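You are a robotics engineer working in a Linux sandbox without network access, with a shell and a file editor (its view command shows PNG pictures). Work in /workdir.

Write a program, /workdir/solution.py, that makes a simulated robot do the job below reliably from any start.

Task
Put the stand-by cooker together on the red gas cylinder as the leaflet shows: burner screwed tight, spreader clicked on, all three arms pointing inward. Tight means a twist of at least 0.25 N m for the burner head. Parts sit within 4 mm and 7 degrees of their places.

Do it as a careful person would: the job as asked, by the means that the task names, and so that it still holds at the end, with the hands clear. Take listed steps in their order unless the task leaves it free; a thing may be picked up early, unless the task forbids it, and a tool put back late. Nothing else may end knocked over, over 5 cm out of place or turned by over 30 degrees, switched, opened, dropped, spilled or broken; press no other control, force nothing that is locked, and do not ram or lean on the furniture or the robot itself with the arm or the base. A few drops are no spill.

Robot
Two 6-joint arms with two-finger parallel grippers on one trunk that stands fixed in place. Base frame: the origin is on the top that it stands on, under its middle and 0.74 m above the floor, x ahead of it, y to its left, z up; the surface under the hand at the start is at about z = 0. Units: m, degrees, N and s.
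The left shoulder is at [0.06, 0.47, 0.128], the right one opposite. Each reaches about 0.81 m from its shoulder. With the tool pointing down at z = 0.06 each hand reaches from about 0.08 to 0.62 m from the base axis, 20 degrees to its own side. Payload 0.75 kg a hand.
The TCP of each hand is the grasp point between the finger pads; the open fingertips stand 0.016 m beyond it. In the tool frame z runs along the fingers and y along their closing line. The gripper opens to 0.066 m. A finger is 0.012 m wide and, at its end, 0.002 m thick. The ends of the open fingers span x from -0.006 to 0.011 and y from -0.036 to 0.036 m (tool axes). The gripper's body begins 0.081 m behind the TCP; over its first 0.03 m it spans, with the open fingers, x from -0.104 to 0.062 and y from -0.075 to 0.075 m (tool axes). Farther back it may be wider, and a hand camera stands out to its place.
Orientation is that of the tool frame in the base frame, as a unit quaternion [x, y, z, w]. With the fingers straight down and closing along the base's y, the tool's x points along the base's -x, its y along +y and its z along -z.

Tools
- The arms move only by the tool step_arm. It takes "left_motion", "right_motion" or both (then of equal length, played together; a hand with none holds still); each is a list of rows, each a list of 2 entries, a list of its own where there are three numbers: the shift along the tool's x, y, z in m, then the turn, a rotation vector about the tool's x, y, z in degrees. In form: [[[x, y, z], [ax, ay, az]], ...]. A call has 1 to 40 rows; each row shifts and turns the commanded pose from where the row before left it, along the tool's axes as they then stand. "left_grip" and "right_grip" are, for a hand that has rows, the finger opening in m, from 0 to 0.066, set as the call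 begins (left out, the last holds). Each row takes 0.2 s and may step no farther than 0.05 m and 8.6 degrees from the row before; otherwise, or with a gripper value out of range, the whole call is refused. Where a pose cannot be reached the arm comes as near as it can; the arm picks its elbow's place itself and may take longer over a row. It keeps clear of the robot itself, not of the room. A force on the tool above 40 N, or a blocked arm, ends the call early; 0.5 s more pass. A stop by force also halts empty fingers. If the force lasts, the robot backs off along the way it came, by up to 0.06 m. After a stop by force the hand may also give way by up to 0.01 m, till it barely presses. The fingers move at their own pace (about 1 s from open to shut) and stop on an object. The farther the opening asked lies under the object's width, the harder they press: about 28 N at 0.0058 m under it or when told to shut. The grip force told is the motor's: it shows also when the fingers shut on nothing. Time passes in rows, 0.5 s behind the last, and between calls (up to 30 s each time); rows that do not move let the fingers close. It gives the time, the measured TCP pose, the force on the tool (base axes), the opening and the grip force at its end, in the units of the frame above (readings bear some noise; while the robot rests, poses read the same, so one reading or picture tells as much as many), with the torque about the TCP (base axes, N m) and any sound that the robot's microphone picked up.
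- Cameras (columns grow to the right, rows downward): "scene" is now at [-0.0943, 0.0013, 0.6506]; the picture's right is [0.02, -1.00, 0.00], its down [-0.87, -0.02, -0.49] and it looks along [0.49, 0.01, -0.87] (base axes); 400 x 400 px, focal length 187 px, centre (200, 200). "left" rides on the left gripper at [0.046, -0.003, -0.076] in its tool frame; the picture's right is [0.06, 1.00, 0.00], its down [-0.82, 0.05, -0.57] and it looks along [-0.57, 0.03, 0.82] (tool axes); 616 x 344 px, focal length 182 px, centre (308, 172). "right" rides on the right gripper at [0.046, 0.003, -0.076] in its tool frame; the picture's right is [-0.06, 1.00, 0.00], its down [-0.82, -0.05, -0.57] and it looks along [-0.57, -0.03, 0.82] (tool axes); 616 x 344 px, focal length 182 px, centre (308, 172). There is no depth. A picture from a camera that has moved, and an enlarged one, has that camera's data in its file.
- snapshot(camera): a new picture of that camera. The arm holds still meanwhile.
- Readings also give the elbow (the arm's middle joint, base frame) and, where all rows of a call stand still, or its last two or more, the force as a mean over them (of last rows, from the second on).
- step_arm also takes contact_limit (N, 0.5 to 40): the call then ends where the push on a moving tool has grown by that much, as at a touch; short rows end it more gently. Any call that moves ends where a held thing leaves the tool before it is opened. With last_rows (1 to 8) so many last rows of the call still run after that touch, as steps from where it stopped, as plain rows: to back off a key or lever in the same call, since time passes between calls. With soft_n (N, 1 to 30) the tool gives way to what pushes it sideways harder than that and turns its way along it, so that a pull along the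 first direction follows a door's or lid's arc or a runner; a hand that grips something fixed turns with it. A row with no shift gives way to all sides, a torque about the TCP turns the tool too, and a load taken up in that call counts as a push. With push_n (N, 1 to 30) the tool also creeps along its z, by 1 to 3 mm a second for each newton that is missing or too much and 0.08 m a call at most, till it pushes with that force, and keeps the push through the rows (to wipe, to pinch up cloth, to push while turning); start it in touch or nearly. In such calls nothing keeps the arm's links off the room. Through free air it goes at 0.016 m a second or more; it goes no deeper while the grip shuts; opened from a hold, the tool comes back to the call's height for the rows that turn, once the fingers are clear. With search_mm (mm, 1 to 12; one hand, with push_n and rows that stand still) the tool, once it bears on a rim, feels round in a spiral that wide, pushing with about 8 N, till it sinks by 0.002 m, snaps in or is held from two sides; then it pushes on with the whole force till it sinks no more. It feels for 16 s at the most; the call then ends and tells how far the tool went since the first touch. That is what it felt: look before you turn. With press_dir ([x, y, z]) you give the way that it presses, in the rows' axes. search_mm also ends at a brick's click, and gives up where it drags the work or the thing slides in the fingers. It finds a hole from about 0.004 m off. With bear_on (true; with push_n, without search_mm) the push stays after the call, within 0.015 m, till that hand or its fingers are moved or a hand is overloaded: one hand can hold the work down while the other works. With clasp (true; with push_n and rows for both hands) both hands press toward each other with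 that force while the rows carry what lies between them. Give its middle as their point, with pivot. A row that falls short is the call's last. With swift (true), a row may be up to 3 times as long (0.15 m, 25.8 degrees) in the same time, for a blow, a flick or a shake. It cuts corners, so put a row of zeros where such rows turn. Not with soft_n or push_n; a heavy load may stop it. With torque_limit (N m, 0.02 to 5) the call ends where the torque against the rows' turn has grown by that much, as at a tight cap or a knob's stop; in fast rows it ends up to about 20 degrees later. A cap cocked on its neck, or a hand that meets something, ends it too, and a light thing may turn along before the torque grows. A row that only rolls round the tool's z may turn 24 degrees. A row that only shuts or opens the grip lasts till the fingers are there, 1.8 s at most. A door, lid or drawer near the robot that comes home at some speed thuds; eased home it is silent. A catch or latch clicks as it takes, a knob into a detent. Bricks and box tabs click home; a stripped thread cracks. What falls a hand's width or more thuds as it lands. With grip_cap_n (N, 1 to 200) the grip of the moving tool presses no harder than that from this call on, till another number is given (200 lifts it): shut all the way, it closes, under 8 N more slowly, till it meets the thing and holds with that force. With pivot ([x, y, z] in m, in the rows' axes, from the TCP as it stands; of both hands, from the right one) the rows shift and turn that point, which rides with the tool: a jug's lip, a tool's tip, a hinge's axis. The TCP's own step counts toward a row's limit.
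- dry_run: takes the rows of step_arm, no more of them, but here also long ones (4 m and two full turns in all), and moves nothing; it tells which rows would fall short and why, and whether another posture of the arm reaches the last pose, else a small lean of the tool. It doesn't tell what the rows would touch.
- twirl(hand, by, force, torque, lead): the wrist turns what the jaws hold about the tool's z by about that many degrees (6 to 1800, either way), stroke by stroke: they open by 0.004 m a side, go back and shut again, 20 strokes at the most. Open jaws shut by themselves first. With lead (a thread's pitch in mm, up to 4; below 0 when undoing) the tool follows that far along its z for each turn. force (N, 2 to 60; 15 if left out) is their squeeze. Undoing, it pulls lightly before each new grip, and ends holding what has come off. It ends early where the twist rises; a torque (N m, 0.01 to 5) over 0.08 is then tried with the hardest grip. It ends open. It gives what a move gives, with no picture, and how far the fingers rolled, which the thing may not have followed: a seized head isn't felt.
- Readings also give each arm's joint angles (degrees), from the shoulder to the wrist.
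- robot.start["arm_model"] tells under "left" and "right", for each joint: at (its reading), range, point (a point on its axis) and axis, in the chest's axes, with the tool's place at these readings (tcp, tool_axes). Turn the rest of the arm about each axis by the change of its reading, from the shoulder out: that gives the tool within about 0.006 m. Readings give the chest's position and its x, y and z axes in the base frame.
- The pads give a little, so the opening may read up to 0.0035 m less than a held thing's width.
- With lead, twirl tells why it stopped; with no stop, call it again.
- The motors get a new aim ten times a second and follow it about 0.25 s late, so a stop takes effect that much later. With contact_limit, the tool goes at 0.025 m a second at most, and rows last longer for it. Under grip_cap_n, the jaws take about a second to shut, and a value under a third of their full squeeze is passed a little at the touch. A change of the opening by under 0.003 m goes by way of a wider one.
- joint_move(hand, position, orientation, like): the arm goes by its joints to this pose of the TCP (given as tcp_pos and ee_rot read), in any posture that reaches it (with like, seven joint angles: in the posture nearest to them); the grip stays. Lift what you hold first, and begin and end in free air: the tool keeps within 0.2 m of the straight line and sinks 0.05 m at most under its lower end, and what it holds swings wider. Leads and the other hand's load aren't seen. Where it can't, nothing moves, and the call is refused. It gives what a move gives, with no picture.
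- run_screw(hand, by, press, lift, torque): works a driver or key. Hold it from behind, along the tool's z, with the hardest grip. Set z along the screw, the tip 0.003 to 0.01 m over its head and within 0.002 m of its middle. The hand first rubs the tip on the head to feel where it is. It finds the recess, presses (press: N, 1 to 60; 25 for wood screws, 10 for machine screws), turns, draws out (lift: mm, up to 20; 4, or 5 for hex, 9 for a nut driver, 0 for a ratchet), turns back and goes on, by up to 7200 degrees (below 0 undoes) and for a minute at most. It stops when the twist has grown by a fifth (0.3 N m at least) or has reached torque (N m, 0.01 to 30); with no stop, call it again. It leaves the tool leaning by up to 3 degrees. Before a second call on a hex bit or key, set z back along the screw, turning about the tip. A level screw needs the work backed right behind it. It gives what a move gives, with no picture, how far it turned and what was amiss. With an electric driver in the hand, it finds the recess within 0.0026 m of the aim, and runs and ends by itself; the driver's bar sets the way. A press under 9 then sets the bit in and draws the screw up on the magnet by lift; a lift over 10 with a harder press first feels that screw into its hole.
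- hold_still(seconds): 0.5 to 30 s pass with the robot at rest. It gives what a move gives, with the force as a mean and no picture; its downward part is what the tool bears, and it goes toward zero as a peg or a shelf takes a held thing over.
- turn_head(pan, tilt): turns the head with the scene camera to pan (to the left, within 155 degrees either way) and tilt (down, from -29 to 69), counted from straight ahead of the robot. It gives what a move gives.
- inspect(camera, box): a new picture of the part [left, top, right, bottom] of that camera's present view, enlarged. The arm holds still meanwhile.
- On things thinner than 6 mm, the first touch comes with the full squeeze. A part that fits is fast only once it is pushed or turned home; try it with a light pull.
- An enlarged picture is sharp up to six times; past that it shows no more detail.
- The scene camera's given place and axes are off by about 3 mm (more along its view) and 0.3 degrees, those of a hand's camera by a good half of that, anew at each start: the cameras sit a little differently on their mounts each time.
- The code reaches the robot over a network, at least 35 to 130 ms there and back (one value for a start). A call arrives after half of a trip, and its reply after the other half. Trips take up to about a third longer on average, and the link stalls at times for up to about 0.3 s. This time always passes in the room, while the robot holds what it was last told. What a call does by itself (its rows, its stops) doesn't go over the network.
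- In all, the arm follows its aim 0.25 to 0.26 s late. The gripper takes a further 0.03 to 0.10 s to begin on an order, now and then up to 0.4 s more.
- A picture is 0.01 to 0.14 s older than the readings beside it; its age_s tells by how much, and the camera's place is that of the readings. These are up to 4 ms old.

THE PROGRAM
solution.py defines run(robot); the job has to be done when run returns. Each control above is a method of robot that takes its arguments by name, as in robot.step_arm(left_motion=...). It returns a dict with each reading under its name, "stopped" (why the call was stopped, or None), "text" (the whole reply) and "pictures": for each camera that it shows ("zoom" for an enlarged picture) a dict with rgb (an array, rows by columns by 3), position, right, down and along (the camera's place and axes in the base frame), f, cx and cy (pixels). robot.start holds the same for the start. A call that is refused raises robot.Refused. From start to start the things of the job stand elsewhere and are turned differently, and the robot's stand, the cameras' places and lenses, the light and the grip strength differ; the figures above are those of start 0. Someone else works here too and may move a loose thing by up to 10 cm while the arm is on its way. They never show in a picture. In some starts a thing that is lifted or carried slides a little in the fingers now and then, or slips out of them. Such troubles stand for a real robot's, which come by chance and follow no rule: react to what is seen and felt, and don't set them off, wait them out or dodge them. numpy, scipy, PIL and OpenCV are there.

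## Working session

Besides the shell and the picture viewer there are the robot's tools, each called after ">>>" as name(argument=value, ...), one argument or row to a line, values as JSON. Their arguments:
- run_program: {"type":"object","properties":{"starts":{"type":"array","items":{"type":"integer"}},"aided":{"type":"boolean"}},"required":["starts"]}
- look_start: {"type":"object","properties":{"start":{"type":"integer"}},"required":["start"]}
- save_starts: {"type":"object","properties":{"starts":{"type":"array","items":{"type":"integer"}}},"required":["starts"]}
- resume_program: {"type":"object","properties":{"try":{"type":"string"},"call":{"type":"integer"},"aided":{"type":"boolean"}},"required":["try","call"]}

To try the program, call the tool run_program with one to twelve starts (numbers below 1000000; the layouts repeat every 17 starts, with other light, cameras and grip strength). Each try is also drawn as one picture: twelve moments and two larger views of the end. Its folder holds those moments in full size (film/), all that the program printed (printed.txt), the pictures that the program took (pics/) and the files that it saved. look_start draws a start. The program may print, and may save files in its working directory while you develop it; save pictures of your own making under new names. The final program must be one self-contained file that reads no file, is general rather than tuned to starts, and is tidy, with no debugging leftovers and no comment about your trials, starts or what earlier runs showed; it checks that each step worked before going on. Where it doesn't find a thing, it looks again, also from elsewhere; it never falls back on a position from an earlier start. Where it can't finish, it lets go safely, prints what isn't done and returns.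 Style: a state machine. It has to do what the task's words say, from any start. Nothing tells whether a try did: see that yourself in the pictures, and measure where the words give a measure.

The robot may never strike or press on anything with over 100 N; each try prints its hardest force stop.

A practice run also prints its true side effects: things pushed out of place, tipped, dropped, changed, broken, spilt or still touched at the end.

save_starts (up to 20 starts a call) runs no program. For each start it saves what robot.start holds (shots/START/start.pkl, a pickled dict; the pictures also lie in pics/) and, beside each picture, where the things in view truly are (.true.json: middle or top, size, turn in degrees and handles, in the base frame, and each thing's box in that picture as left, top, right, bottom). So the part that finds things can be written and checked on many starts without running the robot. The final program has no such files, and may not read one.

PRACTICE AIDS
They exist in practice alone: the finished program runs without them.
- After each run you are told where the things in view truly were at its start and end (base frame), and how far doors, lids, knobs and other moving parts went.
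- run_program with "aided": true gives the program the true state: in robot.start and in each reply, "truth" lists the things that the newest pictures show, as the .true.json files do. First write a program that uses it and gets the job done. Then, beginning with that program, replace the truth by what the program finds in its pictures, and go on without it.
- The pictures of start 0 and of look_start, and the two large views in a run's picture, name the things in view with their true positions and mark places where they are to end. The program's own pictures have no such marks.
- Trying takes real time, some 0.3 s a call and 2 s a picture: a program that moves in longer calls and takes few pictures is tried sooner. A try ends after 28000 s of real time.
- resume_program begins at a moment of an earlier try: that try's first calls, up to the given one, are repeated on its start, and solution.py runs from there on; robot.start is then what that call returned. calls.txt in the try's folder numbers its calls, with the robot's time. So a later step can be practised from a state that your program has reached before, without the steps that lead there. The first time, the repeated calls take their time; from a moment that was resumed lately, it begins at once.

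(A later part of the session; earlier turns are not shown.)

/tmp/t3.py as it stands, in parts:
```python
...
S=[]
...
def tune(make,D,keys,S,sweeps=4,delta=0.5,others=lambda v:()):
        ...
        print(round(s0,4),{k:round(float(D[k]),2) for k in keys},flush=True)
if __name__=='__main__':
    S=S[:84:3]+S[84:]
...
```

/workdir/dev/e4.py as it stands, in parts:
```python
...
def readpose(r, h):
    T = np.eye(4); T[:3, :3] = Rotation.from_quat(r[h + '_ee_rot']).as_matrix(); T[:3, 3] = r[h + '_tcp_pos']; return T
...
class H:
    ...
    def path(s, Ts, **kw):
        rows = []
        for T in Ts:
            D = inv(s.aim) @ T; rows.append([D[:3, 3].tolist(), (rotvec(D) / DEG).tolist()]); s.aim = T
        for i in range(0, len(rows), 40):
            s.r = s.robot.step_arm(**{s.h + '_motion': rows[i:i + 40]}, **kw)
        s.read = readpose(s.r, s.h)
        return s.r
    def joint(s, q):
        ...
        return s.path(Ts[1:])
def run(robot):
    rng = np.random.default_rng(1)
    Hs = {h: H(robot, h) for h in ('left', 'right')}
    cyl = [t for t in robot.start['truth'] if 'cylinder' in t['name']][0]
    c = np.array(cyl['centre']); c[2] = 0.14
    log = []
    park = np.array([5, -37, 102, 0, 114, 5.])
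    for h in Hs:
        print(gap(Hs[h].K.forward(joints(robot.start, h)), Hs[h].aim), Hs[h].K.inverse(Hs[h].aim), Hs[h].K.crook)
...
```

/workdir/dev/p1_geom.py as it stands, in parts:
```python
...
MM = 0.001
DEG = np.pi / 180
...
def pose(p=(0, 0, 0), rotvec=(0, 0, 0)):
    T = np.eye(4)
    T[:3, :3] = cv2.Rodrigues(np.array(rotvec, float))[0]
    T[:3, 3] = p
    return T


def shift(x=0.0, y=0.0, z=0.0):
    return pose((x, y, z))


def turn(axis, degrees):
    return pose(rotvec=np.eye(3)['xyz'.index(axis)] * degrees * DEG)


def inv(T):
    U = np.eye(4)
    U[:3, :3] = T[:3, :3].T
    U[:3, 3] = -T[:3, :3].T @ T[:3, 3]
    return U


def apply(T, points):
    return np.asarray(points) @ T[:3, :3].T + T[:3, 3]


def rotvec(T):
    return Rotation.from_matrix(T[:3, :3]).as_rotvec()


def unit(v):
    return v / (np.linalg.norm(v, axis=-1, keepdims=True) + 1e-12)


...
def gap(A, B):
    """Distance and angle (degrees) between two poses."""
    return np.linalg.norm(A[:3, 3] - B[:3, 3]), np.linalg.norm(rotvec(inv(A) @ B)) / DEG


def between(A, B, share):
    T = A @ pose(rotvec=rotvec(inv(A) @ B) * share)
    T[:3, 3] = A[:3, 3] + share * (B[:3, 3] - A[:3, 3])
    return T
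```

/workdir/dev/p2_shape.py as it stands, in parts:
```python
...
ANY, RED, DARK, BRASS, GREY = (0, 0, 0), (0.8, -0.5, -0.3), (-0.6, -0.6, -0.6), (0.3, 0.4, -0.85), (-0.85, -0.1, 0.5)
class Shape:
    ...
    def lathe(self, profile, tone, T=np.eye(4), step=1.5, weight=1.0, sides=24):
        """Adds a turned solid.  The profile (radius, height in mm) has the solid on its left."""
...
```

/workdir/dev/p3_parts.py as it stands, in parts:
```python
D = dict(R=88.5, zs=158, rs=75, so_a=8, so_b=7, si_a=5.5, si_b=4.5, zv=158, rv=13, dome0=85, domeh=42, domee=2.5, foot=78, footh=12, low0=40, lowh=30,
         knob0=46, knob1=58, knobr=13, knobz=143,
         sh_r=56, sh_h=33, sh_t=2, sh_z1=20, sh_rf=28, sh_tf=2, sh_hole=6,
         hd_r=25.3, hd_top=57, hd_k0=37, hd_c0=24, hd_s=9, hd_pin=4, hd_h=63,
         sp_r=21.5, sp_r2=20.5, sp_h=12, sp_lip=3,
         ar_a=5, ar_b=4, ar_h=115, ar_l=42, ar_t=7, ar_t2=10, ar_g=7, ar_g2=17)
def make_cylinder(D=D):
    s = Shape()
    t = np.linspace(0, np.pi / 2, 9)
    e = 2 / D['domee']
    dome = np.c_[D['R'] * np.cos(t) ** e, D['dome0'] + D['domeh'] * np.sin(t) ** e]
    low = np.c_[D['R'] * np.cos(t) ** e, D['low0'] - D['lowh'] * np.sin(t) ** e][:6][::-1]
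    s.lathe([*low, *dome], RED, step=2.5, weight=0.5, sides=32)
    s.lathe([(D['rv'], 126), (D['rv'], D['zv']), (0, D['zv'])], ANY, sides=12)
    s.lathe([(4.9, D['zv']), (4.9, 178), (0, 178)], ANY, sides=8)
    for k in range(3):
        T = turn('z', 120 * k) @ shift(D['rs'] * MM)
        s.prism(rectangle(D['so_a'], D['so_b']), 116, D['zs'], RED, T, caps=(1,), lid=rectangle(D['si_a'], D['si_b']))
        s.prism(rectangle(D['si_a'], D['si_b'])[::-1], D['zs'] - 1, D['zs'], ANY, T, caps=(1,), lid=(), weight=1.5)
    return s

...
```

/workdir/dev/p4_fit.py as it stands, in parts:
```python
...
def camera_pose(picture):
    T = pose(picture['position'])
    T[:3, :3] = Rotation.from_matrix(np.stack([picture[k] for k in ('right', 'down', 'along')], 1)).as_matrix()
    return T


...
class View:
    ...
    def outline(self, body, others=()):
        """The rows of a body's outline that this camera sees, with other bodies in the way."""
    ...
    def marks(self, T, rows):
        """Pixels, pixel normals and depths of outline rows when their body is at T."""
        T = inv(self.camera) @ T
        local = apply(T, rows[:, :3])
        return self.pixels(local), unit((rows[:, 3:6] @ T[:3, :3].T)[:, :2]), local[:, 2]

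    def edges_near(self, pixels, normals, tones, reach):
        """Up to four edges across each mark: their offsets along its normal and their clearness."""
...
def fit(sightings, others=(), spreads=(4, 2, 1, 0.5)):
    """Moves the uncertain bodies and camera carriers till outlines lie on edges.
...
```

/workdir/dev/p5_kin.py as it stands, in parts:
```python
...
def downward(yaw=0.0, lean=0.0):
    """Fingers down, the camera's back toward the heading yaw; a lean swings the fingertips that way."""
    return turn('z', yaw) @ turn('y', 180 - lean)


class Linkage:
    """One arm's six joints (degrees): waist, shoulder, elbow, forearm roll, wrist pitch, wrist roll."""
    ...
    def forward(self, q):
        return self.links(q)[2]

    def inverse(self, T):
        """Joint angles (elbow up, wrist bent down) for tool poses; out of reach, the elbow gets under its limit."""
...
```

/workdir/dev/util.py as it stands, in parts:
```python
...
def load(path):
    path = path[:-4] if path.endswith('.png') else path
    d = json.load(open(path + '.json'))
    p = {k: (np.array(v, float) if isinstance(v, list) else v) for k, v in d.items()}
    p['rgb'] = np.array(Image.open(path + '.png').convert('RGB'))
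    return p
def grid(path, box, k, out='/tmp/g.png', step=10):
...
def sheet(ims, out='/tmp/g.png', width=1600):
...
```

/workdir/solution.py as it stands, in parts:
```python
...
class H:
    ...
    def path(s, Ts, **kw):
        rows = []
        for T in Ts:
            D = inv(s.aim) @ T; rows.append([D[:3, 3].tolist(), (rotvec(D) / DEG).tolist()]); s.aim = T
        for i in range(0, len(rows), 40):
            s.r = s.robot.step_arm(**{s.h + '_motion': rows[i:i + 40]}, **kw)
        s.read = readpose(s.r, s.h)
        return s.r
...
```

View /tmp/g.png

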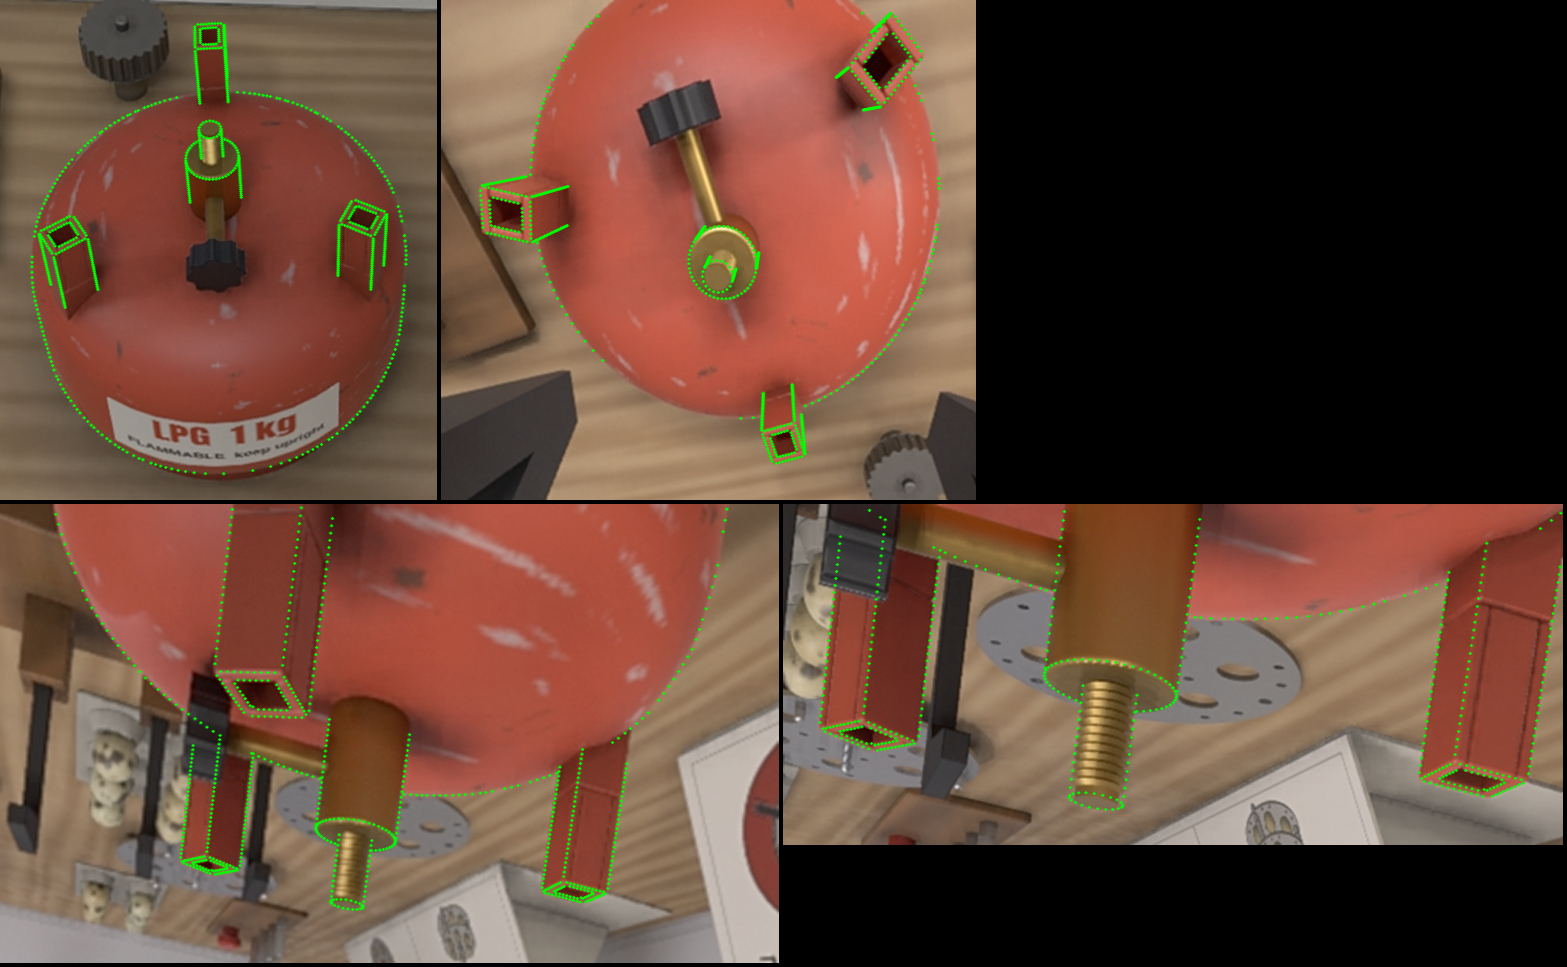

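```bash
cd /workdir; python3 - <<'EOF'
s=open('dev/p3_parts.py').read()
s=s.replace("R=88.5,","R=90,").replace("rv=13,","rv=12, stud=4.4, rod=3.6,").replace("dome0=85, domeh=42, domee=2.5","dome0=85, domeh=42.5, domee=2.47").replace("low0=40, lowh=30","low0=42, lowh=32")
s=s.replace("knob0=46, knob1=58, knobr=13, knobz=143","knob0=48, knob1=59, knobr=12.5, knobz=142")
s=s.replace("(4.9, D['zv']), (4.9, 178)","(D['stud'] + 0.4, D['zv']), (D['stud'], 178)")
s=s.replace("    for k in range(3):\n        T = turn","""    T = shift(z=D['knobz'] * MM) @ turn('y', -90)
    s.lathe([(D['rod'], 12), (D['rod'], D['knob0'])], ANY, T, sides=6)
    s.lathe([(0, D['knob0']), (D['knobr'], D['knob0']), (D['knobr'], D['knob1']), (0, D['knob1'])], DARK, T, sides=10, weight=0.5)
    for k in range(3):\n        T = turn""")
s=s.replace("s.lathe([*low, *dome], RED","s.lathe(D.get('body', [*low, *dome]), RED")
open('dev/p3_parts.py','w').write(s)
EOF
cat > /tmp/t4.py <<'EOF'
exec(open('/tmp/t3.py').read().replace("if __name__=='__main__':","if 0:"))
t = np.linspace(0, np.pi / 2, 9); e = 2 / D['domee']
body=np.array([*np.c_[D['R'] * np.cos(t) ** e, D['low0'] - D['lowh'] * np.sin(t) ** e][:6][::-1],*np.c_[D['R'] * np.cos(t) ** e, D['dome0'] + D['domeh'] * np.sin(t) ** e]])
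for it in range(6):
    D['body']=body; sh=make_cylinder(D); A=[];B=[]
    for v,b,w in S:
        b.shape=sh; fit([(v,b)],spreads=(1,.5))
        rows=v.outline(b); rows=rows[(rows[:,9]==.5)&(rows[:,6]>0)]
        px,nr,dp=v.marks(b.world,rows); o,c=v.edges_near(px,nr,rows[:,6:9],5.)
        ok=(c[:,0]>.4); o=o[ok,0]*dp[ok]/v.f*1000; rz=np.c_[np.hypot(*rows[ok,:2].T),rows[ok,2]]*1000
        k=np.linalg.norm(rz[:,None]-body,axis=2).argmin(1); A+=list(k);B+=list(o)
    A=np.array(A);B=np.array(B); n=unit(np.gradient(body,axis=0))[:,::-1]*[1,-1]
    d=np.array([np.median(B[A==k]) if (A==k).sum()>10 else 0 for k in range(len(body))])
    body=body+n*d[:,None]*0.8
print(np.c_[body,d,np.bincount(A,minlength=len(body))].round(2))
D['body']=body
tune(make_cylinder,D,['rs','zs','zv','stud','rod','knob0','knob1','knobr','knobz'],S[:84:3]+S[84:],4)
sh=make_cylinder(D)
for v,b,w in S: b.shape=sh; fit([(v,b)],spreads=(1,.5))
pickle.dump([o[:4]+(s[0].carrier.T,)+o[5:] for o,s in zip(out,S)],open('/tmp/he2.pkl','wb'))
EOF
time python3 /tmp/t4.py
cat > /tmp/t5.py <<'EOF'
import sys; sys.path.insert(0,'dev')
from util import *
for f in ['p1_geom','p5_kin']: exec(open(f'dev/{f}.py').read())
from scipy.optimize import least_squares
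out=pickle.load(open('/tmp/he2.pkl','rb'))
start=pickle.load(open('shots/0/start.pkl','rb'))
for st in (0,7,14):
  for h in ('left','right'):
    K=Linkage(start['arm_model'][h],start['chest position'])
    O=[o for o in out if o[0]==st and o[1]==h]
    Cr=[camp for camp in [o[7] for o in O]]
    def cp(p):
        T=pose(p['position']);T[:3,:3]=Rotation.from_matrix(np.stack([p[k] for k in('right','down','along')],1)).as_matrix();return T
    M=O[0][6].copy(); M[:3,3]=[.046,.003*K.side,-.076]
    Q=np.array([K.inverse(cp(o[7])@inv(M)) for o in O]); Ct=[o[4]@o[6] for o in O]
    def res(x,full=False):
        R=[]
        for q,C,o in zip(Q,Ct,O):
            P=K.forward(q+x[:6])@M@pose(x[6:9]*MM,x[9:12]*DEG)
            c=o[8][:3,3]+[0,0,.14]
            E=C@inv(P); R.append(np.r_[(apply(E,c)-c)*1000,rotvec(E)/DEG])
        R=np.array(R)
        return R if full else np.r_[(R/[1,1,1,.3,.3,.3]).ravel(),x[:6]/4,x[6:9]/2,x[9:]/.2]
    r=least_squares(res,np.zeros(12))
    print(st,h,'dq',r.x[:6].round(2),'mount',r.x[6:].round(1),'rms',np.sqrt((res(r.x,1)**2).mean(0)).round(2))
    if st==0: print(np.c_[Q,np.array([K.inverse(C@inv(M@pose(r.x[6:9]*MM,r.x[9:12]*DEG))) for C in Ct])-Q].round(1))
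EOF
python3 /tmp/t5.py
```

```text
0.7266584467966949
0.6762750825960858
[[  55.92   14.44    0.      0.  ]
 [  67.98   17.83    0.      0.  ]
 [  77.51   22.12    0.      0.  ]
 [  85.76   25.94    0.19  521.  ]
 [  89.59   33.13    0.12 1178.  ]
 [  91.03   41.97    0.1  2369.  ]
 [  90.71   85.02    0.07 2361.  ]
 [  88.94   96.42    0.01 2212.  ]
 [  84.36  104.48   -0.04 2632.  ]
 [  77.47  111.36   -0.08 1545.  ]
 [  68.18  117.53   -0.02   84.  ]
 [  55.92  121.6     0.      0.  ]
 [  41.35  124.86    0.      0.  ]
 [  23.96  126.84    0.      0.  ]
 [   0.    127.5     0.      0.  ]]
0.4842 {'rs': 74.93, 'zs': 158.07, 'zv': 157.89, 'stud': 4.43, 'rod': 3.6, 'knob0': 48.0, 'knob1': 59.23, 'knobr': 12.35, 'knobz': 141.0}
0.487 {'rs': 74.87, 'zs': 158.11, 'zv': 157.91, 'stud': 4.43, 'rod': 3.6, 'knob0': 48.57, 'knob1': 60.23, 'knobr': 12.36, 'knobz': 140.71}
0.4887 {'rs': 74.83, 'zs': 158.14, 'zv': 157.9, 'stud': 4.43, 'rod': 3.6, 'knob0': 48.57, 'knob1': 59.85, 'knobr': 12.41, 'knobz': 140.71}
0.4892 {'rs': 74.79, 'zs': 158.14, 'zv': 157.9, 'stud': 4.43, 'rod': 3.6, 'knob0': 48.57, 'knob1': 59.85, 'knobr': 12.41, 'knobz': 140.71}
0 left dq [-0.14 -0.38 -0.27  1.29 -0.32  5.2 ] mount [ 0.4 -0.1 -4.   0.  -0.1 -0.1] rms [0.66 0.78 1.08 0.3  0.38 0.11]
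[[ 37.8 -16.6 113.   37.7  53.4 -32.6  -0.2  -0.6   0.3   1.6  -0.9   4.8]
 [ 62.9  17.2  60.3   0.   92.1  39.6  -0.4   0.2  -1.    1.6   0.2   5.1]
 [ 44.1 -19.8 107.8  30.3  62.9 -40.   -0.3  -0.7   0.2   1.6  -0.5   4.7]
 [ 64.9 -36.6 122.9 -18.6  54.2  11.4   0.2  -1.2   0.9   0.7  -1.1   5.9]
 [ 68.5  -3.4  93.  -13.   69.   -8.8  -0.3  -0.5  -0.1   1.6  -0.6   5. ]
 [ 63.6   3.8  76.   -1.3  83.9 -37.1  -0.2  -0.5   0.1   1.4  -0.6   5.1]
 [ 60.6   3.6  83.5   4.6  69.4  19.2  -0.4  -0.2  -0.3   1.6  -0.4   4.8]
 [ 50.9 -24.1 100.6   6.   62.4 -12.9   0.1  -0.7  -0.1   0.8  -0.5   5.5]
 [ 95.4   7.3  67.9 -37.5 104.3 121.1  -0.6  -0.8  -0.8   2.1  -0.1   4.5]
 [ 49.    8.2  68.2   4.8  90.2 -98.   -0.5  -0.2  -0.2   1.7  -0.2   4.8]
 [ 73.  -10.7  86.2 -21.2  80.6  82.5  -1.3  -0.2  -1.    2.6   0.    3.9]
 [ 41.3 -10.7  93.6  18.3  79.4 -76.3  -1.   -0.9   0.5   2.2  -0.4   4.3]
 [ 83.8 -10.9  87.3 -27.2  78.6  40.4  -0.2  -0.9   0.2   1.4  -0.8   5.2]
 [ 30.   24.3  34.5  33.3 116.7 -19.1   0.    0.4  -1.4   1.1   0.3   5.4]]
0 right dq [-0.04  0.19 -0.06  0.74 -0.15  1.48] mount [-1.3  0.7 -4.5  0.1 -0.2 -0.1] rms [1.25 0.69 1.12 0.26 0.22 0.25]
[[ 34.7   8.6  76.7  33.3  76.1 -27.7  -0.2  -0.2   0.8   1.   -0.9   1.1]
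 [ 45.1  -2.7  81.7  20.   75.1  -8.7  -0.1  -0.5   1.1   0.9  -1.1   1.2]
 [ 59.7  14.8  52.2   5.1  89.9 -35.4   0.3   0.3  -0.2   0.4  -0.1   1.8]
 [ 83.8  17.9  51.4 -32.8  92.5 -11.7   0.2   1.1  -1.6   0.5   0.9   1.1]
 [ 34.   24.5  35.2  32.3 111.9 -77.2   0.4  -0.6   0.9   0.1  -0.6   1.6]
 [ 36.4  -5.7 101.8  39.8  61.2 -78.9   0.4   0.1  -0.4  -0.   -0.3   2.3]
 [ 92.6  -5.3  77.3 -22.3  91.   88.4   1.    0.7  -1.2   0.2   1.1   2.4]
 [ 60.2  16.   66.9  11.1  77.6 -40.9   0.2   0.1   0.3   0.4  -0.6   1.8]
 [ 73.5   1.8  91.8 -17.6  56.1  27.8   0.    0.3   0.1   0.4  -0.4   1.7]
 [ 82.   25.   53.4 -21.2  87.5  51.3  -0.2   0.3   0.1   0.9  -0.4   1.5]
 [ 92.7  14.7  54.2 -35.1 104.5  53.6  -0.1  -0.4   0.5   1.   -0.4   1.1]
 [ 47.   -0.5  73.4  18.4  88.4 -64.3   0.4  -0.3   0.4   0.3  -0.4   1.9]
 [ 78.4  32.6  29.8 -28.7 110.1  30.5  -0.    0.6  -0.7   0.5   0.3   1.3]
 [ 44.5  17.1  50.6  29.3 101.9  79.6   0.   -0.8   1.6   0.5  -1.2   1.5]]
7 left dq [-1.6   0.14 -0.51  2.03  2.59  0.98] mount [ 3.4  0.5 -2.3  0.  -0.3 -0.3] rms [0.75 0.75 0.75 0.36 0.47 0.3 ]
7 right dq [-0.63 -0.22  0.21  1.62  0.29 -2.08] mount [-0.9  4.5 -0.8 -0.1 -0.  -0. ] rms [0.67 0.95 0.78 0.17 0.21 0.15]
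14 left dq [-1.1  -0.2   0.41  3.38 -0.83 -1.34] mount [-2.1  2.  -5.6 -0.2  0.2  0.2] rms [0.75 0.55 1.1  0.21 0.25 0.17]
14 right dq [ 0.13  0.24  0.07 -1.38  0.63 -3.54] mount [ 0.1  4.2 -1.5 -0.   0.1  0.1] rms [0.42 0.7  0.82 0.23 0.22 0.18]
real	0m43.943s
user	0m43.512s
sys	0m0.600s
```

```bash
cd /workdir; python3 - <<'EOF'
s=open('dev/e4.py').read()
s=s[:s.index('def run(robot)')]
open('dev/h0.py','w').write(s)
EOF
cat > dev/e5.py <<'EOF'
def run(robot):
    import sys; sys.stdout = open('log.txt', 'w')
    L, R = H(robot, 'left'), H(robot, 'right')
    park = np.array([5, -37, 102, 0, 114, 5.])
    R.joint(park)
    L.joint(L.K.inverse(pose([0.25, 0.5, 0.3]) @ downward(70, 50)))
    for w in (0.066, 0.044, 0.022, 0.0):
        r = L.path([L.aim] * 7, left_grip=w); print('w', r['left_width'], r['left_gripper_force'])
        robot.snapshot(camera='left'); robot.inspect(camera='left', box=[205, 90, 411, 205])
    # joint deadband
    q0 = L.K.inverse(pose([0.3, 0.12, 0.25]) @ downward(-60, 15)); L.joint(q0)
    for d in [0, .25, .5, .75, 1, 1.25, 1.5, 1.5, 1.5, 1.25, 1, .75, .5, .25, 0, -.25, -.5, -.75, -1, -1, 1, 1, -1, -1]:
        r = L.path([L.K.forward(q0 + d)]); print('%5.2f' % d, (L.K.inverse(L.read) - q0 - d).round(2), r['t'], r['left_ft_force'])
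    for s in (0.5, 1, 2, 4, 8):
        r = robot.hold_still(seconds=s); print('hold', s, (L.K.inverse(readpose(r, 'left')) - q0 + 1).round(2))
    for A in (1.5, 1.0, 0.7):
      for rep in (1, 2):
        L.path([L.K.forward(q0 + 2)] * 2)
        L.path([L.K.forward(q0 + A * (-1) ** (k + 1) * (1 - k / 8)) for k in range(9) for _ in range(rep)]); print('dither', A, rep, (L.K.inverse(L.read) - q0).round(2))
    for d in (3, -3, 0.5):
        T = L.K.forward(q0 + d)
        r = robot.joint_move(hand='left', position=T[:3, 3].tolist(), orientation=Rotation.from_matrix(T[:3, :3]).as_quat().tolist())
        L.aim = T; print('jm', (L.K.inverse(readpose(r, 'left')) - q0 - d).round(2), r['t'])
        r = L.path([T] * 3); print('  then', (L.K.inverse(L.read) - q0 - d).round(2), r['t'])
    print(r['text'])
    # touch the table
    T = pose([0.2, 0.26, 0.25]) @ downward(-60, 0); L.joint(L.K.inverse(T))
    L.path([shift(z=-0.03 * k) @ T for k in range(1, 8)]); T = L.aim
    print('above', L.read[:3, 3], L.r['left_ft_force'])
    for k in range(18):
        r = L.path([shift(z=-0.002 * (k + 1)) @ T]); print('%.4f' % L.aim[2, 3], L.read[:3, 3], r['left_ft_force'], r['left_moment'], r['stopped'])
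    L.path([T] * 2)
    for lim in (3, 6):
        r = L.path([shift(z=-0.004 * k) @ T for k in range(1, 12)], contact_limit=lim); print(L.read[:3, 3], r['text'][:260], r['stopped'])
        L.aim = L.read; r = L.path([L.aim] * 3); print(L.read[:3, 3], r['left_ft_force'])
        r = L.path([T] * 3); print('back', (L.read[:3, 3] - T[:3, 3]), r['left_ft_force'])
    r = L.path([T] * 12, push_n=6); print(L.read[:3, 3], r['text'][:300], r['stopped'])
    L.aim = L.read; r = L.path([T] * 3); print('back', (L.read[:3, 3] - T[:3, 3]), r['left_ft_force'])
    L.path([shift(z=0.03 * k) @ T for k in range(1, 8)])
    # self collision
    for q4 in (100, 110, 120):
        q = np.array([50, 10, 60, 0, q4, 0.]); L.joint(q)
        for s in (1, -1):
            r = robot.dry_run(left_motion=[[[0, 0, 0], [0, 0, 10 * s]]] * 17); print(q4, s, r['text'])
    print(r.keys())
    # side views of the left gripper
    L.joint(L.K.inverse(pose([0.25, 0.13, 0.27]) @ downward(0, 0))); L.path([L.aim] * 6, left_grip=0.066)
    R.joint(R.K.inverse(pose([0.25, -0.12, 0.36]) @ downward(90, 70)))
    for yaw in (0, -90):
        L.joint(L.K.inverse(pose([0.25, 0.13, 0.27]) @ downward(yaw, 0))); r = robot.hold_still(seconds=1)
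        robot.snapshot(camera='right'); robot.inspect(camera='right', box=[154, 20, 462, 192]); robot.snapshot(camera='left')
        print(r['left_tcp_pos'], r['left_ee_rot'])
    sys.stdout.flush()
EOF
cat dev/p1_geom.py dev/p2_shape.py dev/p4_fit.py dev/p5_kin.py dev/h0.py dev/e5.py > solution.py
```

```text
(no output)
```

>>> run_program(
  starts=[0],
  aided=true,
)

```text
start 0: the program crashed; ended at 60 s after 45 calls; force stops 0; side effects: none; picture: runs/007_start0/film.png
truly, at the start (base frame, m): small gas cylinder middle [0.315, 0.045, 0.089], turned -86.0 degrees; wind shield middle [0.12, 0.14, 0.017], turned 137.0 degrees; pot support arm middle [0.213, -0.154, 0.073], turned -86.0 degrees; pot support arm middle [0.268, -0.151, 0.073], turned -86.0 degrees; pot support arm middle [0.323, -0.147, 0.073], turned -86.0 degrees; burner head middle [0.489, 0.112, 0.032], turned -152.0 degrees; flame spreader middle [0.387, 0.247, 0.014], turned 72.0 degrees; arm holder middle [0.268, -0.155, 0.026], turned -86.0 degrees; fresh quail egg middle [0.3, -0.305, 0.023], turned 139.0 degrees; fresh quail egg middle [0.25, -0.305, 0.023], turned 127.0 degrees; burner board middle [0.427, 0.225, 0.011], turned -84.0 degrees; fresh quail egg middle [0.3, -0.355, 0.023], turned -177.0 degrees; fresh quail egg middle [0.25, -0.355, 0.023], turned 49.0 degrees; pulp egg holder middle [0.275, -0.355, 0.007], turned -90.0 degrees; fresh quail egg middle [0.3, -0.405, 0.023], turned -147.0 degrees; upper egg tier middle [0.445, -0.345, 0.01], turned -90.0 degrees
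truly, at the end (base frame, m): small gas cylinder middle [0.266, 0.069, 0.089], turned -81.0 degrees; wind shield middle [0.12, 0.14, 0.017], turned 137.0 degrees; pot support arm middle [0.213, -0.154, 0.073], turned -86.0 degrees; pot support arm middle [0.268, -0.151, 0.073], turned -86.0 degrees; pot support arm middle [0.323, -0.147, 0.073], turned -86.0 degrees; burner head middle [0.489, 0.112, 0.032], turned -152.0 degrees; flame spreader middle [0.387, 0.247, 0.014], turned 72.0 degrees; burner board middle [0.427, 0.225, 0.011], turned -84.0 degrees; fresh quail egg middle [0.25, -0.405, 0.023], turned 5.0 degrees; fresh quail egg middle [0.3, -0.405, 0.023], turned -147.0 degrees; fresh quail egg middle [0.25, -0.355, 0.023], turned 49.0 degrees; fresh quail egg middle [0.3, -0.355, 0.023], turned -177.0 degrees; fresh quail egg middle [0.25, -0.305, 0.023], turned 127.0 degrees; pulp egg holder middle [0.275, -0.355, 0.007], turned -90.0 degrees; fresh quail egg middle [0.3, -0.305, 0.023], turned 139.0 degrees; egg rack base middle [0.34, -0.56, 0.016], turned -90.0 degrees
Traceback (most recent call last):
  File "solution.py", line 549, in run
    L.path([L.K.forward(q0 + 2)] * 2)
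    ~~~~~~^^^^^^^^^^^^^^^^^^^^^^^^^^^
  File "solution.py", line 520, in path
    s.r = s.robot.step_arm(**{s.h + '_motion': rows[i:i + 40]}, **kw)
          ~~~~~~~~~~~~~~~~^^^^^^^^^^^^^^^^^^^^^^^^^^^^^^^^^^^^^^^^^^^
Refused: row 1 steps farther than a row can; nothing moved
```

```bash
cd /workdir; cat runs/007_start0/log.txt | grep -v '^right_\|^chest\|^head' | cut -c1-420; ls runs/007_start0/pics/*.png | xargs -n1 basename | tr '\n' ' '
```

```text
w 0.0659 0.0
w 0.0438 0.1
w 0.0222 0.1
w 0.0002 22.0
 0.00 [-0.2  -0.6   0.67 -0.18  0.15  0.17] 21.5 [-4.6, 5.6, -3.8]
 0.25 [-0.44 -0.74  0.38  0.1  -0.15 -0.21] 22.3 [-1.2, 2.3, -0.2]
 0.50 [-0.14 -0.58  0.09  0.01 -0.01 -0.44] 23.1 [-2.2, 4.0, -2.2]
 0.75 [-0.28 -0.73 -0.07  0.16 -0.28 -0.3 ] 23.9 [0.9, -0.5, 1.3]
 1.00 [-0.13 -0.51 -0.33 -0.16  0.12 -0.08] 24.8 [-0.5, 1.4, 0.5]
 1.25 [-0.18 -0.59 -0.46 -0.27 -0.01  0.02] 25.6 [0.6, -0.6, 1.9]
 1.50 [-0.14 -0.75 -0.22 -0.21 -0.39 -0.08] 26.4 [0.5, -0.3, 2.7]
 1.50 [-0.09 -0.66 -0.23 -0.1  -0.26 -0.14] 27.3 [-0.1, 0.8, 0.8]
 1.50 [-0.06 -0.58 -0.32 -0.16 -0.09 -0.1 ] 28.1 [-0.7, 1.2, 1.5]
 1.25 [ 0.15 -0.35 -0.02  0.15  0.23  0.11] 29.0 [-2.4, 4.0, -2.5]
 1.00 [ 0.01 -0.1   0.23  0.18  0.39 -0.18] 29.8 [-1.0, 2.1, -2.5]
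 0.75 [ 0.11  0.19  0.26  0.16  0.47 -0.06] 30.6 [-1.1, 0.6, -1.0]
 0.50 [-0.05  0.41  0.41  0.24  0.35 -0.21] 31.4 [-0.1, -0.1, -3.0]
 0.25 [ 0.24  0.66  0.33 -0.07  0.54  0.07] 32.3 [0.2, 0.0, -3.1]
 0.00 [ 0.12  0.65  0.45  0.19  0.47 -0.11] 33.3 [0.0, -0.3, -3.7]
-0.25 [-0.02  0.59  0.39  0.2   0.35 -0.19] 34.1 [1.1, -2.1, -0.6]
-0.50 [ 0.05  0.63  0.62  0.16  0.37 -0.19] 34.9 [-0.8, -0.3, -2.9]
-0.75 [-0.06  0.74  0.4   0.33  0.29 -0.25] 35.8 [1.2, -2.6, -1.1]
-1.00 [ 0.03  0.77  0.28  0.14  0.32 -0.09] 36.8 [1.1, -1.4, -3.1]
-1.00 [ 0.02  0.69  0.25  0.15  0.19 -0.1 ] 37.6 [2.6, -2.8, -0.7]
 1.00 [-0.05 -0.38 -0.54 -0.34 -0.22 -0.3 ] 38.5 [0.9, -0.4, 2.1]
 1.00 [ 0.03 -0.43 -0.4  -0.42 -0.14 -0.16] 39.3 [0.8, -1.2, 1.9]
-1.00 [-0.01  0.95  0.35  0.24  0.41  0.18] 40.1 [-0.6, -0.5, -3.5]
-1.00 [-0.02  0.85  0.35  0.27  0.24  0.11] 40.9 [-0.6, -0.9, -3.1]
hold 0.5 [-0.02  0.89  0.21  0.27  0.34  0.11]
hold 1 [-0.04  0.86  0.14  0.22  0.33  0.1 ]
hold 2 [-0.03  0.72  0.19  0.24  0.16  0.1 ]
hold 4 [-0.05  0.74 -0.09  0.19  0.33  0.09]
hold 8 [-0.04  0.63 -0.19  0.2   0.29  0.1 ]
000_left.png 000_right.png 000_scene.png 005_left.png 006_zoom.png 008_left.png 009_zoom.png 012_left.png 013_zoom.png 015_left.png 016_zoom.png 
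```

```bash
cd /workdir; python3 - <<'EOF'
s=open('dev/h0.py').read()
s=s.replace("""            D = inv(s.aim) @ T; rows.append([D[:3, 3].tolist(), (rotvec(D) / DEG).tolist()]); s.aim = T
""","""            A = s.aim; g = gap(A, T); n = int(max(1, np.ceil(g[0] / 0.045), np.ceil(g[1] / 8.3)))
            for k in range(n):
                U = between(A, T, (k + 1) / n)
                D = inv(s.aim) @ U; rows.append([D[:3, 3].tolist(), (rotvec(D) / DEG).tolist()]); s.aim = U
""")
open('dev/h0.py','w').write(s)
s=open('dev/e5.py').read()
a=s.index("    L.joint(L.K.inverse(pose([0.25, 0.5"); b=s.index("    # joint deadband")
s=s[:a]+s[b:]
a=s.index("    for d in [0, .25"); b=s.index("    for A in (1.5")
s=s[:a]+s[b:]
s=s.replace("[0.2, 0.26, 0.25]","[0.24, 0.27, 0.25]")
open('dev/e5.py','w').write(s)
EOF
cat dev/p1_geom.py dev/p2_shape.py dev/p4_fit.py dev/p5_kin.py dev/h0.py dev/e5.py > solution.py
```

```text
(no output)
```

>>> run_program(
  starts=[0],
  aided=true,
)

```text
start 0: the program ran to its end; ended at 96 s after 72 calls; force stops 1, the hardest at 46 N; side effects: none; picture: runs/008_start0/film.png
truly, at the start (base frame, m): small gas cylinder middle [0.315, 0.045, 0.089], turned -86.0 degrees; wind shield middle [0.12, 0.14, 0.017], turned 137.0 degrees; pot support arm middle [0.213, -0.154, 0.073], turned -86.0 degrees; pot support arm middle [0.268, -0.151, 0.073], turned -86.0 degrees; pot support arm middle [0.323, -0.147, 0.073], turned -86.0 degrees; burner head middle [0.489, 0.112, 0.032], turned -152.0 degrees; flame spreader middle [0.387, 0.247, 0.014], turned 72.0 degrees; arm holder middle [0.268, -0.155, 0.026], turned -86.0 degrees; fresh quail egg middle [0.3, -0.305, 0.023], turned 139.0 degrees; fresh quail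 egg middle [0.25, -0.305, 0.023], turned 127.0 degrees; burner board middle [0.427, 0.225, 0.011], turned -84.0 degrees; fresh quail egg middle [0.3, -0.355, 0.023], turned -177.0 degrees; fresh quail egg middle [0.25, -0.355, 0.023], turned 49.0 degrees; pulp egg holder middle [0.275, -0.355, 0.007], turned -90.0 degrees; fresh quail egg middle [0.3, -0.405, 0.023], turned -147.0 degrees; upper egg tier middle [0.445, -0.345, 0.01], turned -90.0 degrees
truly, at the end (base frame, m): small gas cylinder middle [0.315, 0.045, 0.089], turned -86.0 degrees; wind shield middle [0.12, 0.14, 0.017], turned 137.0 degrees; pot support arm middle [0.213, -0.154, 0.073], turned -86.0 degrees; pot support arm middle [0.268, -0.151, 0.073], turned -86.0 degrees; pot support arm middle [0.323, -0.147, 0.073], turned -86.0 degrees; burner head middle [0.489, 0.112, 0.032], turned -152.0 degrees; flame spreader middle [0.387, 0.247, 0.014], turned 72.0 degrees; burner board middle [0.427, 0.225, 0.011], turned -84.0 degrees; arm holder middle [0.268, -0.155, 0.026], turned -86.0 degrees; fresh quail egg middle [0.25, -0.305, 0.023], turned 127.0 degrees; fresh quail egg middle [0.3, -0.305, 0.023], turned 139.0 degrees; napkin middle [0.421, 0.406, 0.017], its own corners [[0.494, 0.496, 0.005], [0.331, 0.504, 0.005], [0.328, 0.309, 0.005], [0.52, 0.309, 0.031]], 43% lying open; fresh quail egg middle [0.25, -0.355, 0.023], turned 49.0 degrees; fresh quail egg middle [0.3, -0.355, 0.023], turned -177.0 degrees; pulp egg holder middle [0.275, -0.355, 0.007], turned -90.0 degrees; stand-by cooker leaflet middle [0.655, 0.09, 0.133], turned -92.0 degrees
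```

```bash
cd /workdir; cat runs/008_start0/log.txt | grep -v '^right_\|^chest\|^head\|^left_\(ee\|w\|gr\|mo\|jo\|el\)' | cut -c1-420; ls runs/008_start0/pics/*.png | xargs -n1 basename | tr '\n' ' '
```

```text
dither 1.5 1 [-0.04 -0.05  0.57 -0.09 -0.09  0.06]
dither 1.5 2 [ 0.04  0.26 -0.28  0.03  0.25  0.29]
dither 1.0 1 [-0.01  0.25  0.02  0.01  0.1   0.09]
dither 1.0 2 [-0.1  -0.03  0.39  0.16 -0.28 -0.13]
dither 0.7 1 [ 0.06  0.13  0.21 -0.05  0.19  0.06]
dither 0.7 2 [-0.17  0.02  0.13  0.1   0.08 -0.08]
jm [-0.06  0.26 -0.18 -0.19 -0.08 -0.08] 34.6
  then [-0.05  0.31 -0.12 -0.24 -0.03 -0.06] 35.8
jm [0.09 1.43 0.94 0.04 0.46 0.48] 36.8
  then [ 0.15  1.37  0.81 -0.16  0.49  0.44] 38.0
jm [-0.09  0.1   0.08 -0.2  -0.32 -0.49] 38.9
  then [-0.02  0.05  0.27 -0.29 -0.31 -0.26] 40.1
t: 40.1
left_tcp_pos: [0.2954, 0.1192, 0.2411]
left_ft_force: [1.3, -1.0, 2.3]
left_mean force: [0.48, -0.8, 2.76]
left joints allow a turn about the tool's z of: [170.0, -180.0]
above [0.2393 0.2708 0.0394] [0.1, -0.3, 2.6]
0.0380 [0.2388 0.2709 0.0379] [-0.1, -0.6, 2.1] [0.17, 0.11, 0.01] None
0.0360 [0.2392 0.2704 0.0361] [0.9, -1.1, 2.9] [0.12, 0.16, -0.02] None
0.0340 [0.2393 0.2703 0.0346] [1.2, -0.6, 2.8] [0.19, 0.14, 0.02] None
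0.0320 [0.2397 0.2701 0.032 ] [1.1, -0.2, 3.7] [0.15, 0.12, 0.01] None
0.0300 [0.2396 0.2699 0.0297] [1.1, -2.0, 3.4] [0.16, 0.17, 0.0] None
0.0280 [0.2396 0.2702 0.0275] [0.4, -1.4, 3.2] [0.17, 0.14, 0.02] None
0.0260 [0.2396 0.2701 0.0259] [0.3, -1.3, 3.5] [0.13, 0.11, 0.02] None
0.0240 [0.2398 0.2701 0.0232] [0.6, -0.9, 4.0] [0.17, 0.15, 0.03] None
0.0220 [0.2396 0.2707 0.0213] [-0.3, -1.5, 3.0] [0.14, 0.16, 0.02] None
0.0200 [0.24   0.27   0.0196] [1.4, -1.6, 2.7] [0.16, 0.11, -0.01] None
0.0180 [0.2403 0.2698 0.0176] [0.1, -0.9, 4.4] [0.15, 0.09, -0.02] None
0.0160 [0.2401 0.2704 0.0159] [0.4, -1.2, 2.9] [0.15, 0.14, -0.01] None
0.0140 [0.2401 0.2704 0.0156] [-0.3, 2.4, 10.0] [0.41, -0.04, 0.07] None
0.0120 [0.2404 0.2703 0.0155] [-2.0, 0.8, 20.8] [0.72, -0.18, 0.2] None
0.0100 [0.2406 0.2703 0.0155] [-4.8, 4.5, 28.5] [0.97, -0.34, 0.29] None
0.0080 [0.2407 0.2697 0.0154] [-1.2, 0.0, 3.7] [0.05, -0.23, 0.06] stopped in row 1 (left hand): the force on the tool passed its limit at 46 N (the readings are from after the stop); the commanded pose is now the measured one
0.0060 [0.2407 0.2697 0.0155] [-1.4, 0.9, 5.5] [0.25, 0.08, 0.07] None
0.0040 [0.2409 0.2696 0.0154] [-4.9, 3.1, 14.8] [0.53, -0.04, 0.21] None
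[0.241  0.269  0.0369] t: 61.8
left_tcp_pos: [0.241, 0.269, 0.0369]
left_ft_force: [2.7, -2.0, -4.5]
lef stopped in row 5 (left hand): the force on the tool changed by as much as was asked; the commanded pose now lies on the row's line, as far along as the tool got
[0.241  0.2691 0.037 ] [2.8, -2.9, -2.8]
back [-0.0005  0.0008  0.0013] [3.5, -3.9, -2.3]
[0.241  0.2696 0.0157] t: 66.8
left_tcp_pos: [0.241, 0.2696, 0.0157]
left_ft_force: [-1.0, -1.4, 3.6]
 stopped in row 10 (left hand): the force on the tool changed by as much as was asked; the commanded pose now lies on the row's line, as far along as the tool got
[0.2409 0.2697 0.0157] [2.8, -3.4, 1.4]
back [-0.0042  0.0047 -0.0052] [0.0, -0.5, -5.7]
[0.24   0.2705 0.0171] t: 72.2
left_tcp_pos: [0.24, 0.2705, 0.0171]
left_ft_force: [0.4, -1.7, 4.1]
left_mean force: [0.75, -0.22, 2.15]
back [-0.0046  0.0042 -0.0082] [-1.1, 1.0, -5.5]
100 1 every row is in reach
100 -1 every row is in reach
110 1 every row is in reach
110 -1 every row is in reach
120 1 every row is in reach
120 -1 every row is in reach
dict_keys(['stopped', 'text', 'every row is in reach', 'truth', 'pictures'])
[0.2512, 0.1292, 0.2612] [0.002, 1.0, 0.009, -0.006]
[0.2506, 0.1292, 0.2617] [0.707, 0.707, 0.001, -0.011]
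000_left.png 000_right.png 000_scene.png 080_right.png 081_zoom.png 082_left.png 086_right.png 087_zoom.png 088_left.png 
```

```bash
cd /workdir; python3 -c "
import sys; sys.path.insert(0,'dev')
from util import *
def g(p,box,k,step):
    c=grid(p,box,k,None,step); return np.clip((c/255.)**0.7*255,0,255).astype(np.uint8)
P='runs/007_start0/pics/';Q='runs/008_start0/pics/'
sheet([g(P+'005_left.png',(0,100,616,344),2,20),g(P+'012_left.png',(0,100,616,344),2,20),g(Q+'081_zoom.png',(200,0,450,300),2,20),g(Q+'087_zoom.png',(150,0,450,300),2,20)],width=1240)
"
```

```text
(no output)
```

View /tmp/g.png

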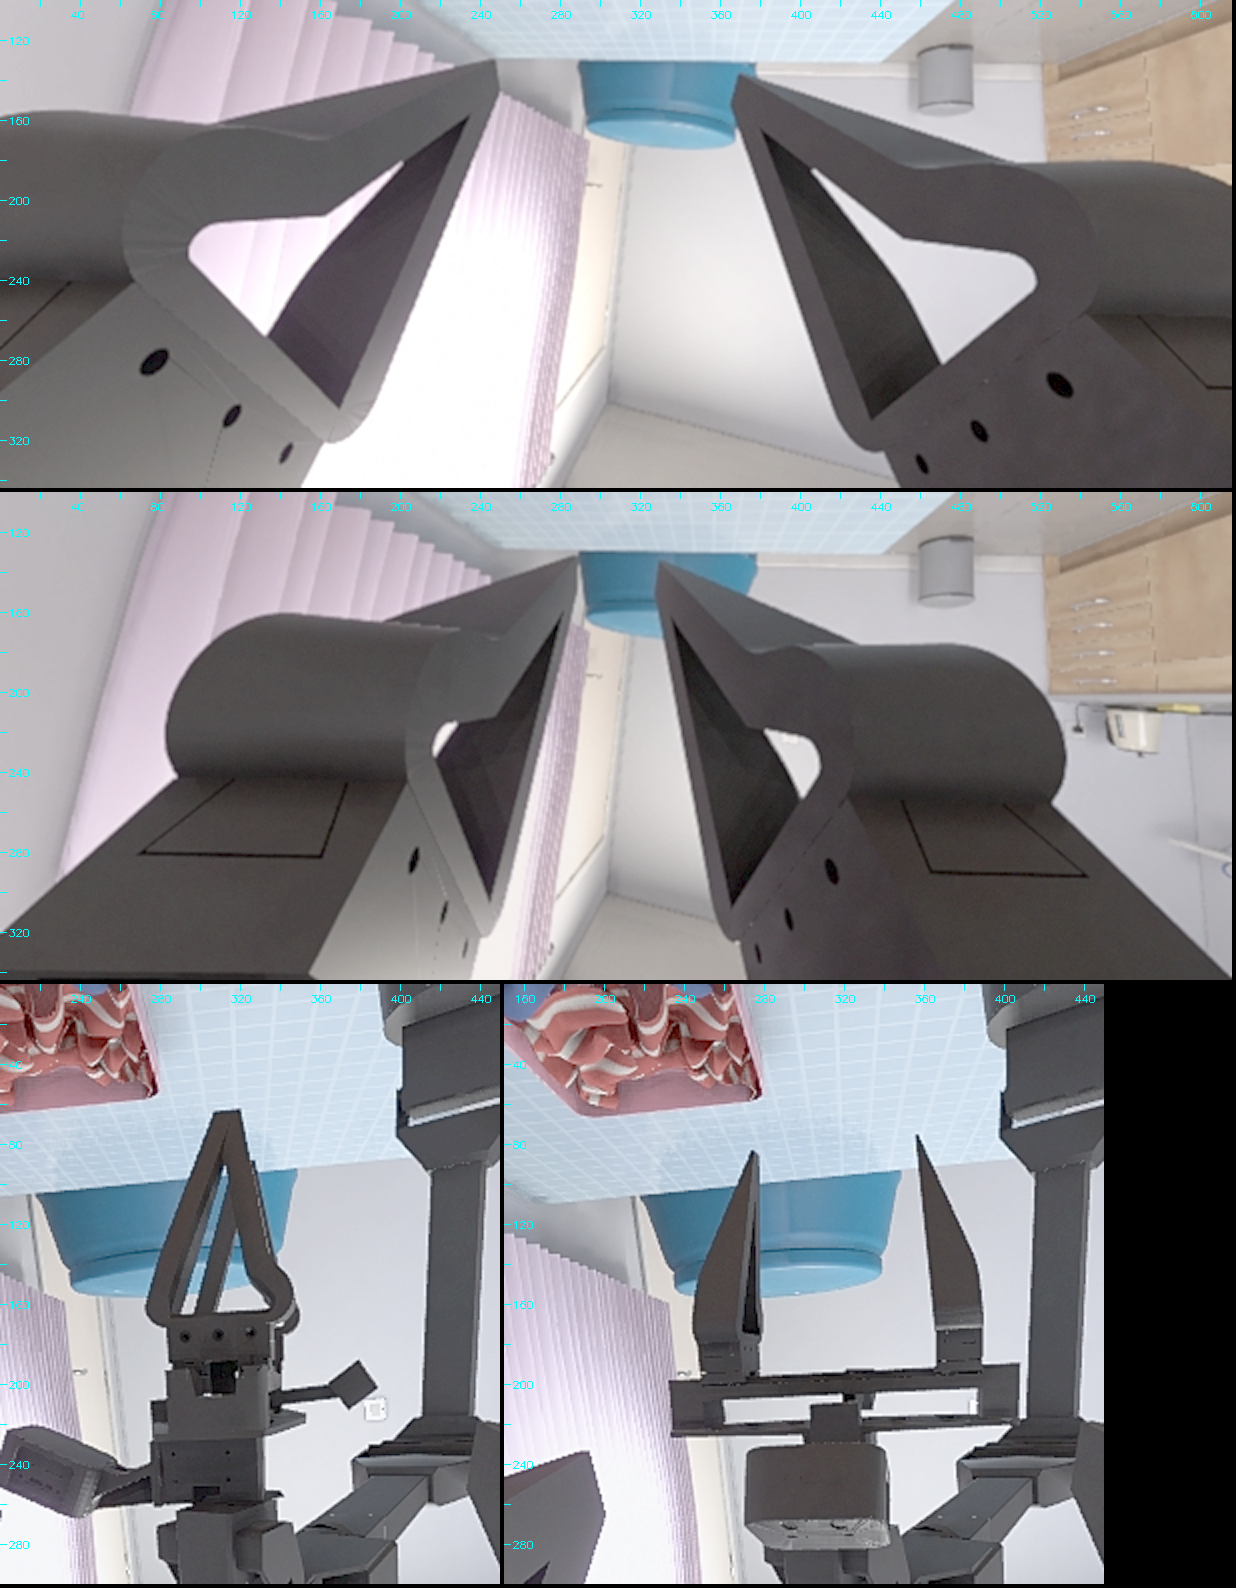

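```bash
cd /workdir; cat > /tmp/t6.py <<'EOF'
import sys; sys.path.insert(0,'dev')
from util import *
for f in ['p1_geom','p2_shape','p4_fit','p5_kin','h0']: exec(open(f'dev/{f}.py').read())
s=pickle.load(open('shots/0/start.pkl','rb'))
M=inv(readpose(s,'left'))@camera_pose(s['pictures']['left']); print(M)
def ray(p): return M[:3,:3]@[(p[0]-308)/181.8,(p[1]-172)/181.8,1]
def tri(a,b,sg):
    o1=M[:3,3]-[0,sg*.03295,0];o2=M[:3,3]-[0,sg*.0111,0]
    t=np.linalg.lstsq(np.c_[ray(a),-ray(b)],o2-o1,rcond=None)[0]
    return ((o1+t[0]*ray(a)+o2+t[1]*ray(b))*500).round(1)
for n,a,b,sg in [('tip+',(247.5,130),(288,132),-1),('tip-',(249,145),(288.5,147),-1),('apex',(235,157),(282,160),-1),('wbase',(169,304),(245,306),-1),('notch',(163,170),(249,174),-1),('innerbase',(67,241),(204,244),-1),('-edge',(187,295),(250,300),-1),('bump',(110,163),(225,167),-1),
   ('tip+',(368.5,137),(329.5,135),1),('tip-',(365.5,152),(328,149.5),1),('apex',(381,163),(336,162),1),('wbase',(436,309),(366,306),1),('notch',(452,184),(375,181),1),('innerbase',(543,257),(425,252),1)]: print(n,sg,tri(a,b,sg))
ims=[]
for i in range(17):
    s=pickle.load(open(f'shots/{i}/start.pkl','rb'))
    for h in('left','right'):
        M=inv(readpose(s,h))@camera_pose(s['pictures'][h])
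        if i<3: print(h,(M[:3,3]*1000).round(1),(rotvec(M)/DEG).round(1),s[h+'_width'])
    if i<12: ims.append(cv2.resize(s['pictures']['left']['rgb'][115:170,228:388],None,fx=3,fy=3,interpolation=cv2.INTER_CUBIC))
sheet(ims,width=1460)
EOF
python3 /tmp/t6.py
```

```text
[[ 0.0617 -0.8174 -0.5727  0.0463]
 [ 0.9981  0.0506  0.0354 -0.0023]
 [ 0.     -0.5738  0.819  -0.0766]
 [ 0.      0.      0.      1.    ]]
tip+ -1 [ 6.6  0.3 17. ]
tip- -1 [-1.2  0.8 14.6]
apex -1 [ 1.3 -0.7 -3.2]
wbase -1 [-17.8  -5.8 -55.4]
notch -1 [ 17.7  -4.9 -38.1]
innerbase -1 [ 17.8  -6.9 -58.6]
-edge -1 [-27.3  -6.8 -49.9]
bump -1 [ 25.4  -6.3 -46.8]
tip+ 1 [ 6.2  1.  17.5]
tip- 1 [-2.3  1.1 16.3]
apex 1 [ 1.5  2.8 -2.4]
wbase 1 [-17.9   8.3 -54.7]
notch 1 [ 16.8   6.9 -36.9]
innerbase 1 [ 17.6   9.1 -58.4]
left [ 46.3  -2.3 -76.6] [-28.  -26.4  83.5] 0.0659
right [ 46.2   2.6 -76.7] [-26.9 -28.5  90.1] 0.0662
left [ 46.7  -3.5 -76.3] [-28.1 -26.5  83.6] 0.0659
right [ 46.4   2.9 -76.5] [-26.9 -28.6  90.2] 0.0661
left [ 46.2  -2.2 -76.7] [-28.1 -26.4  83.5] 0.0659
right [ 46.1   2.7 -76.5] [-26.9 -28.6  90.2] 0.0659
```

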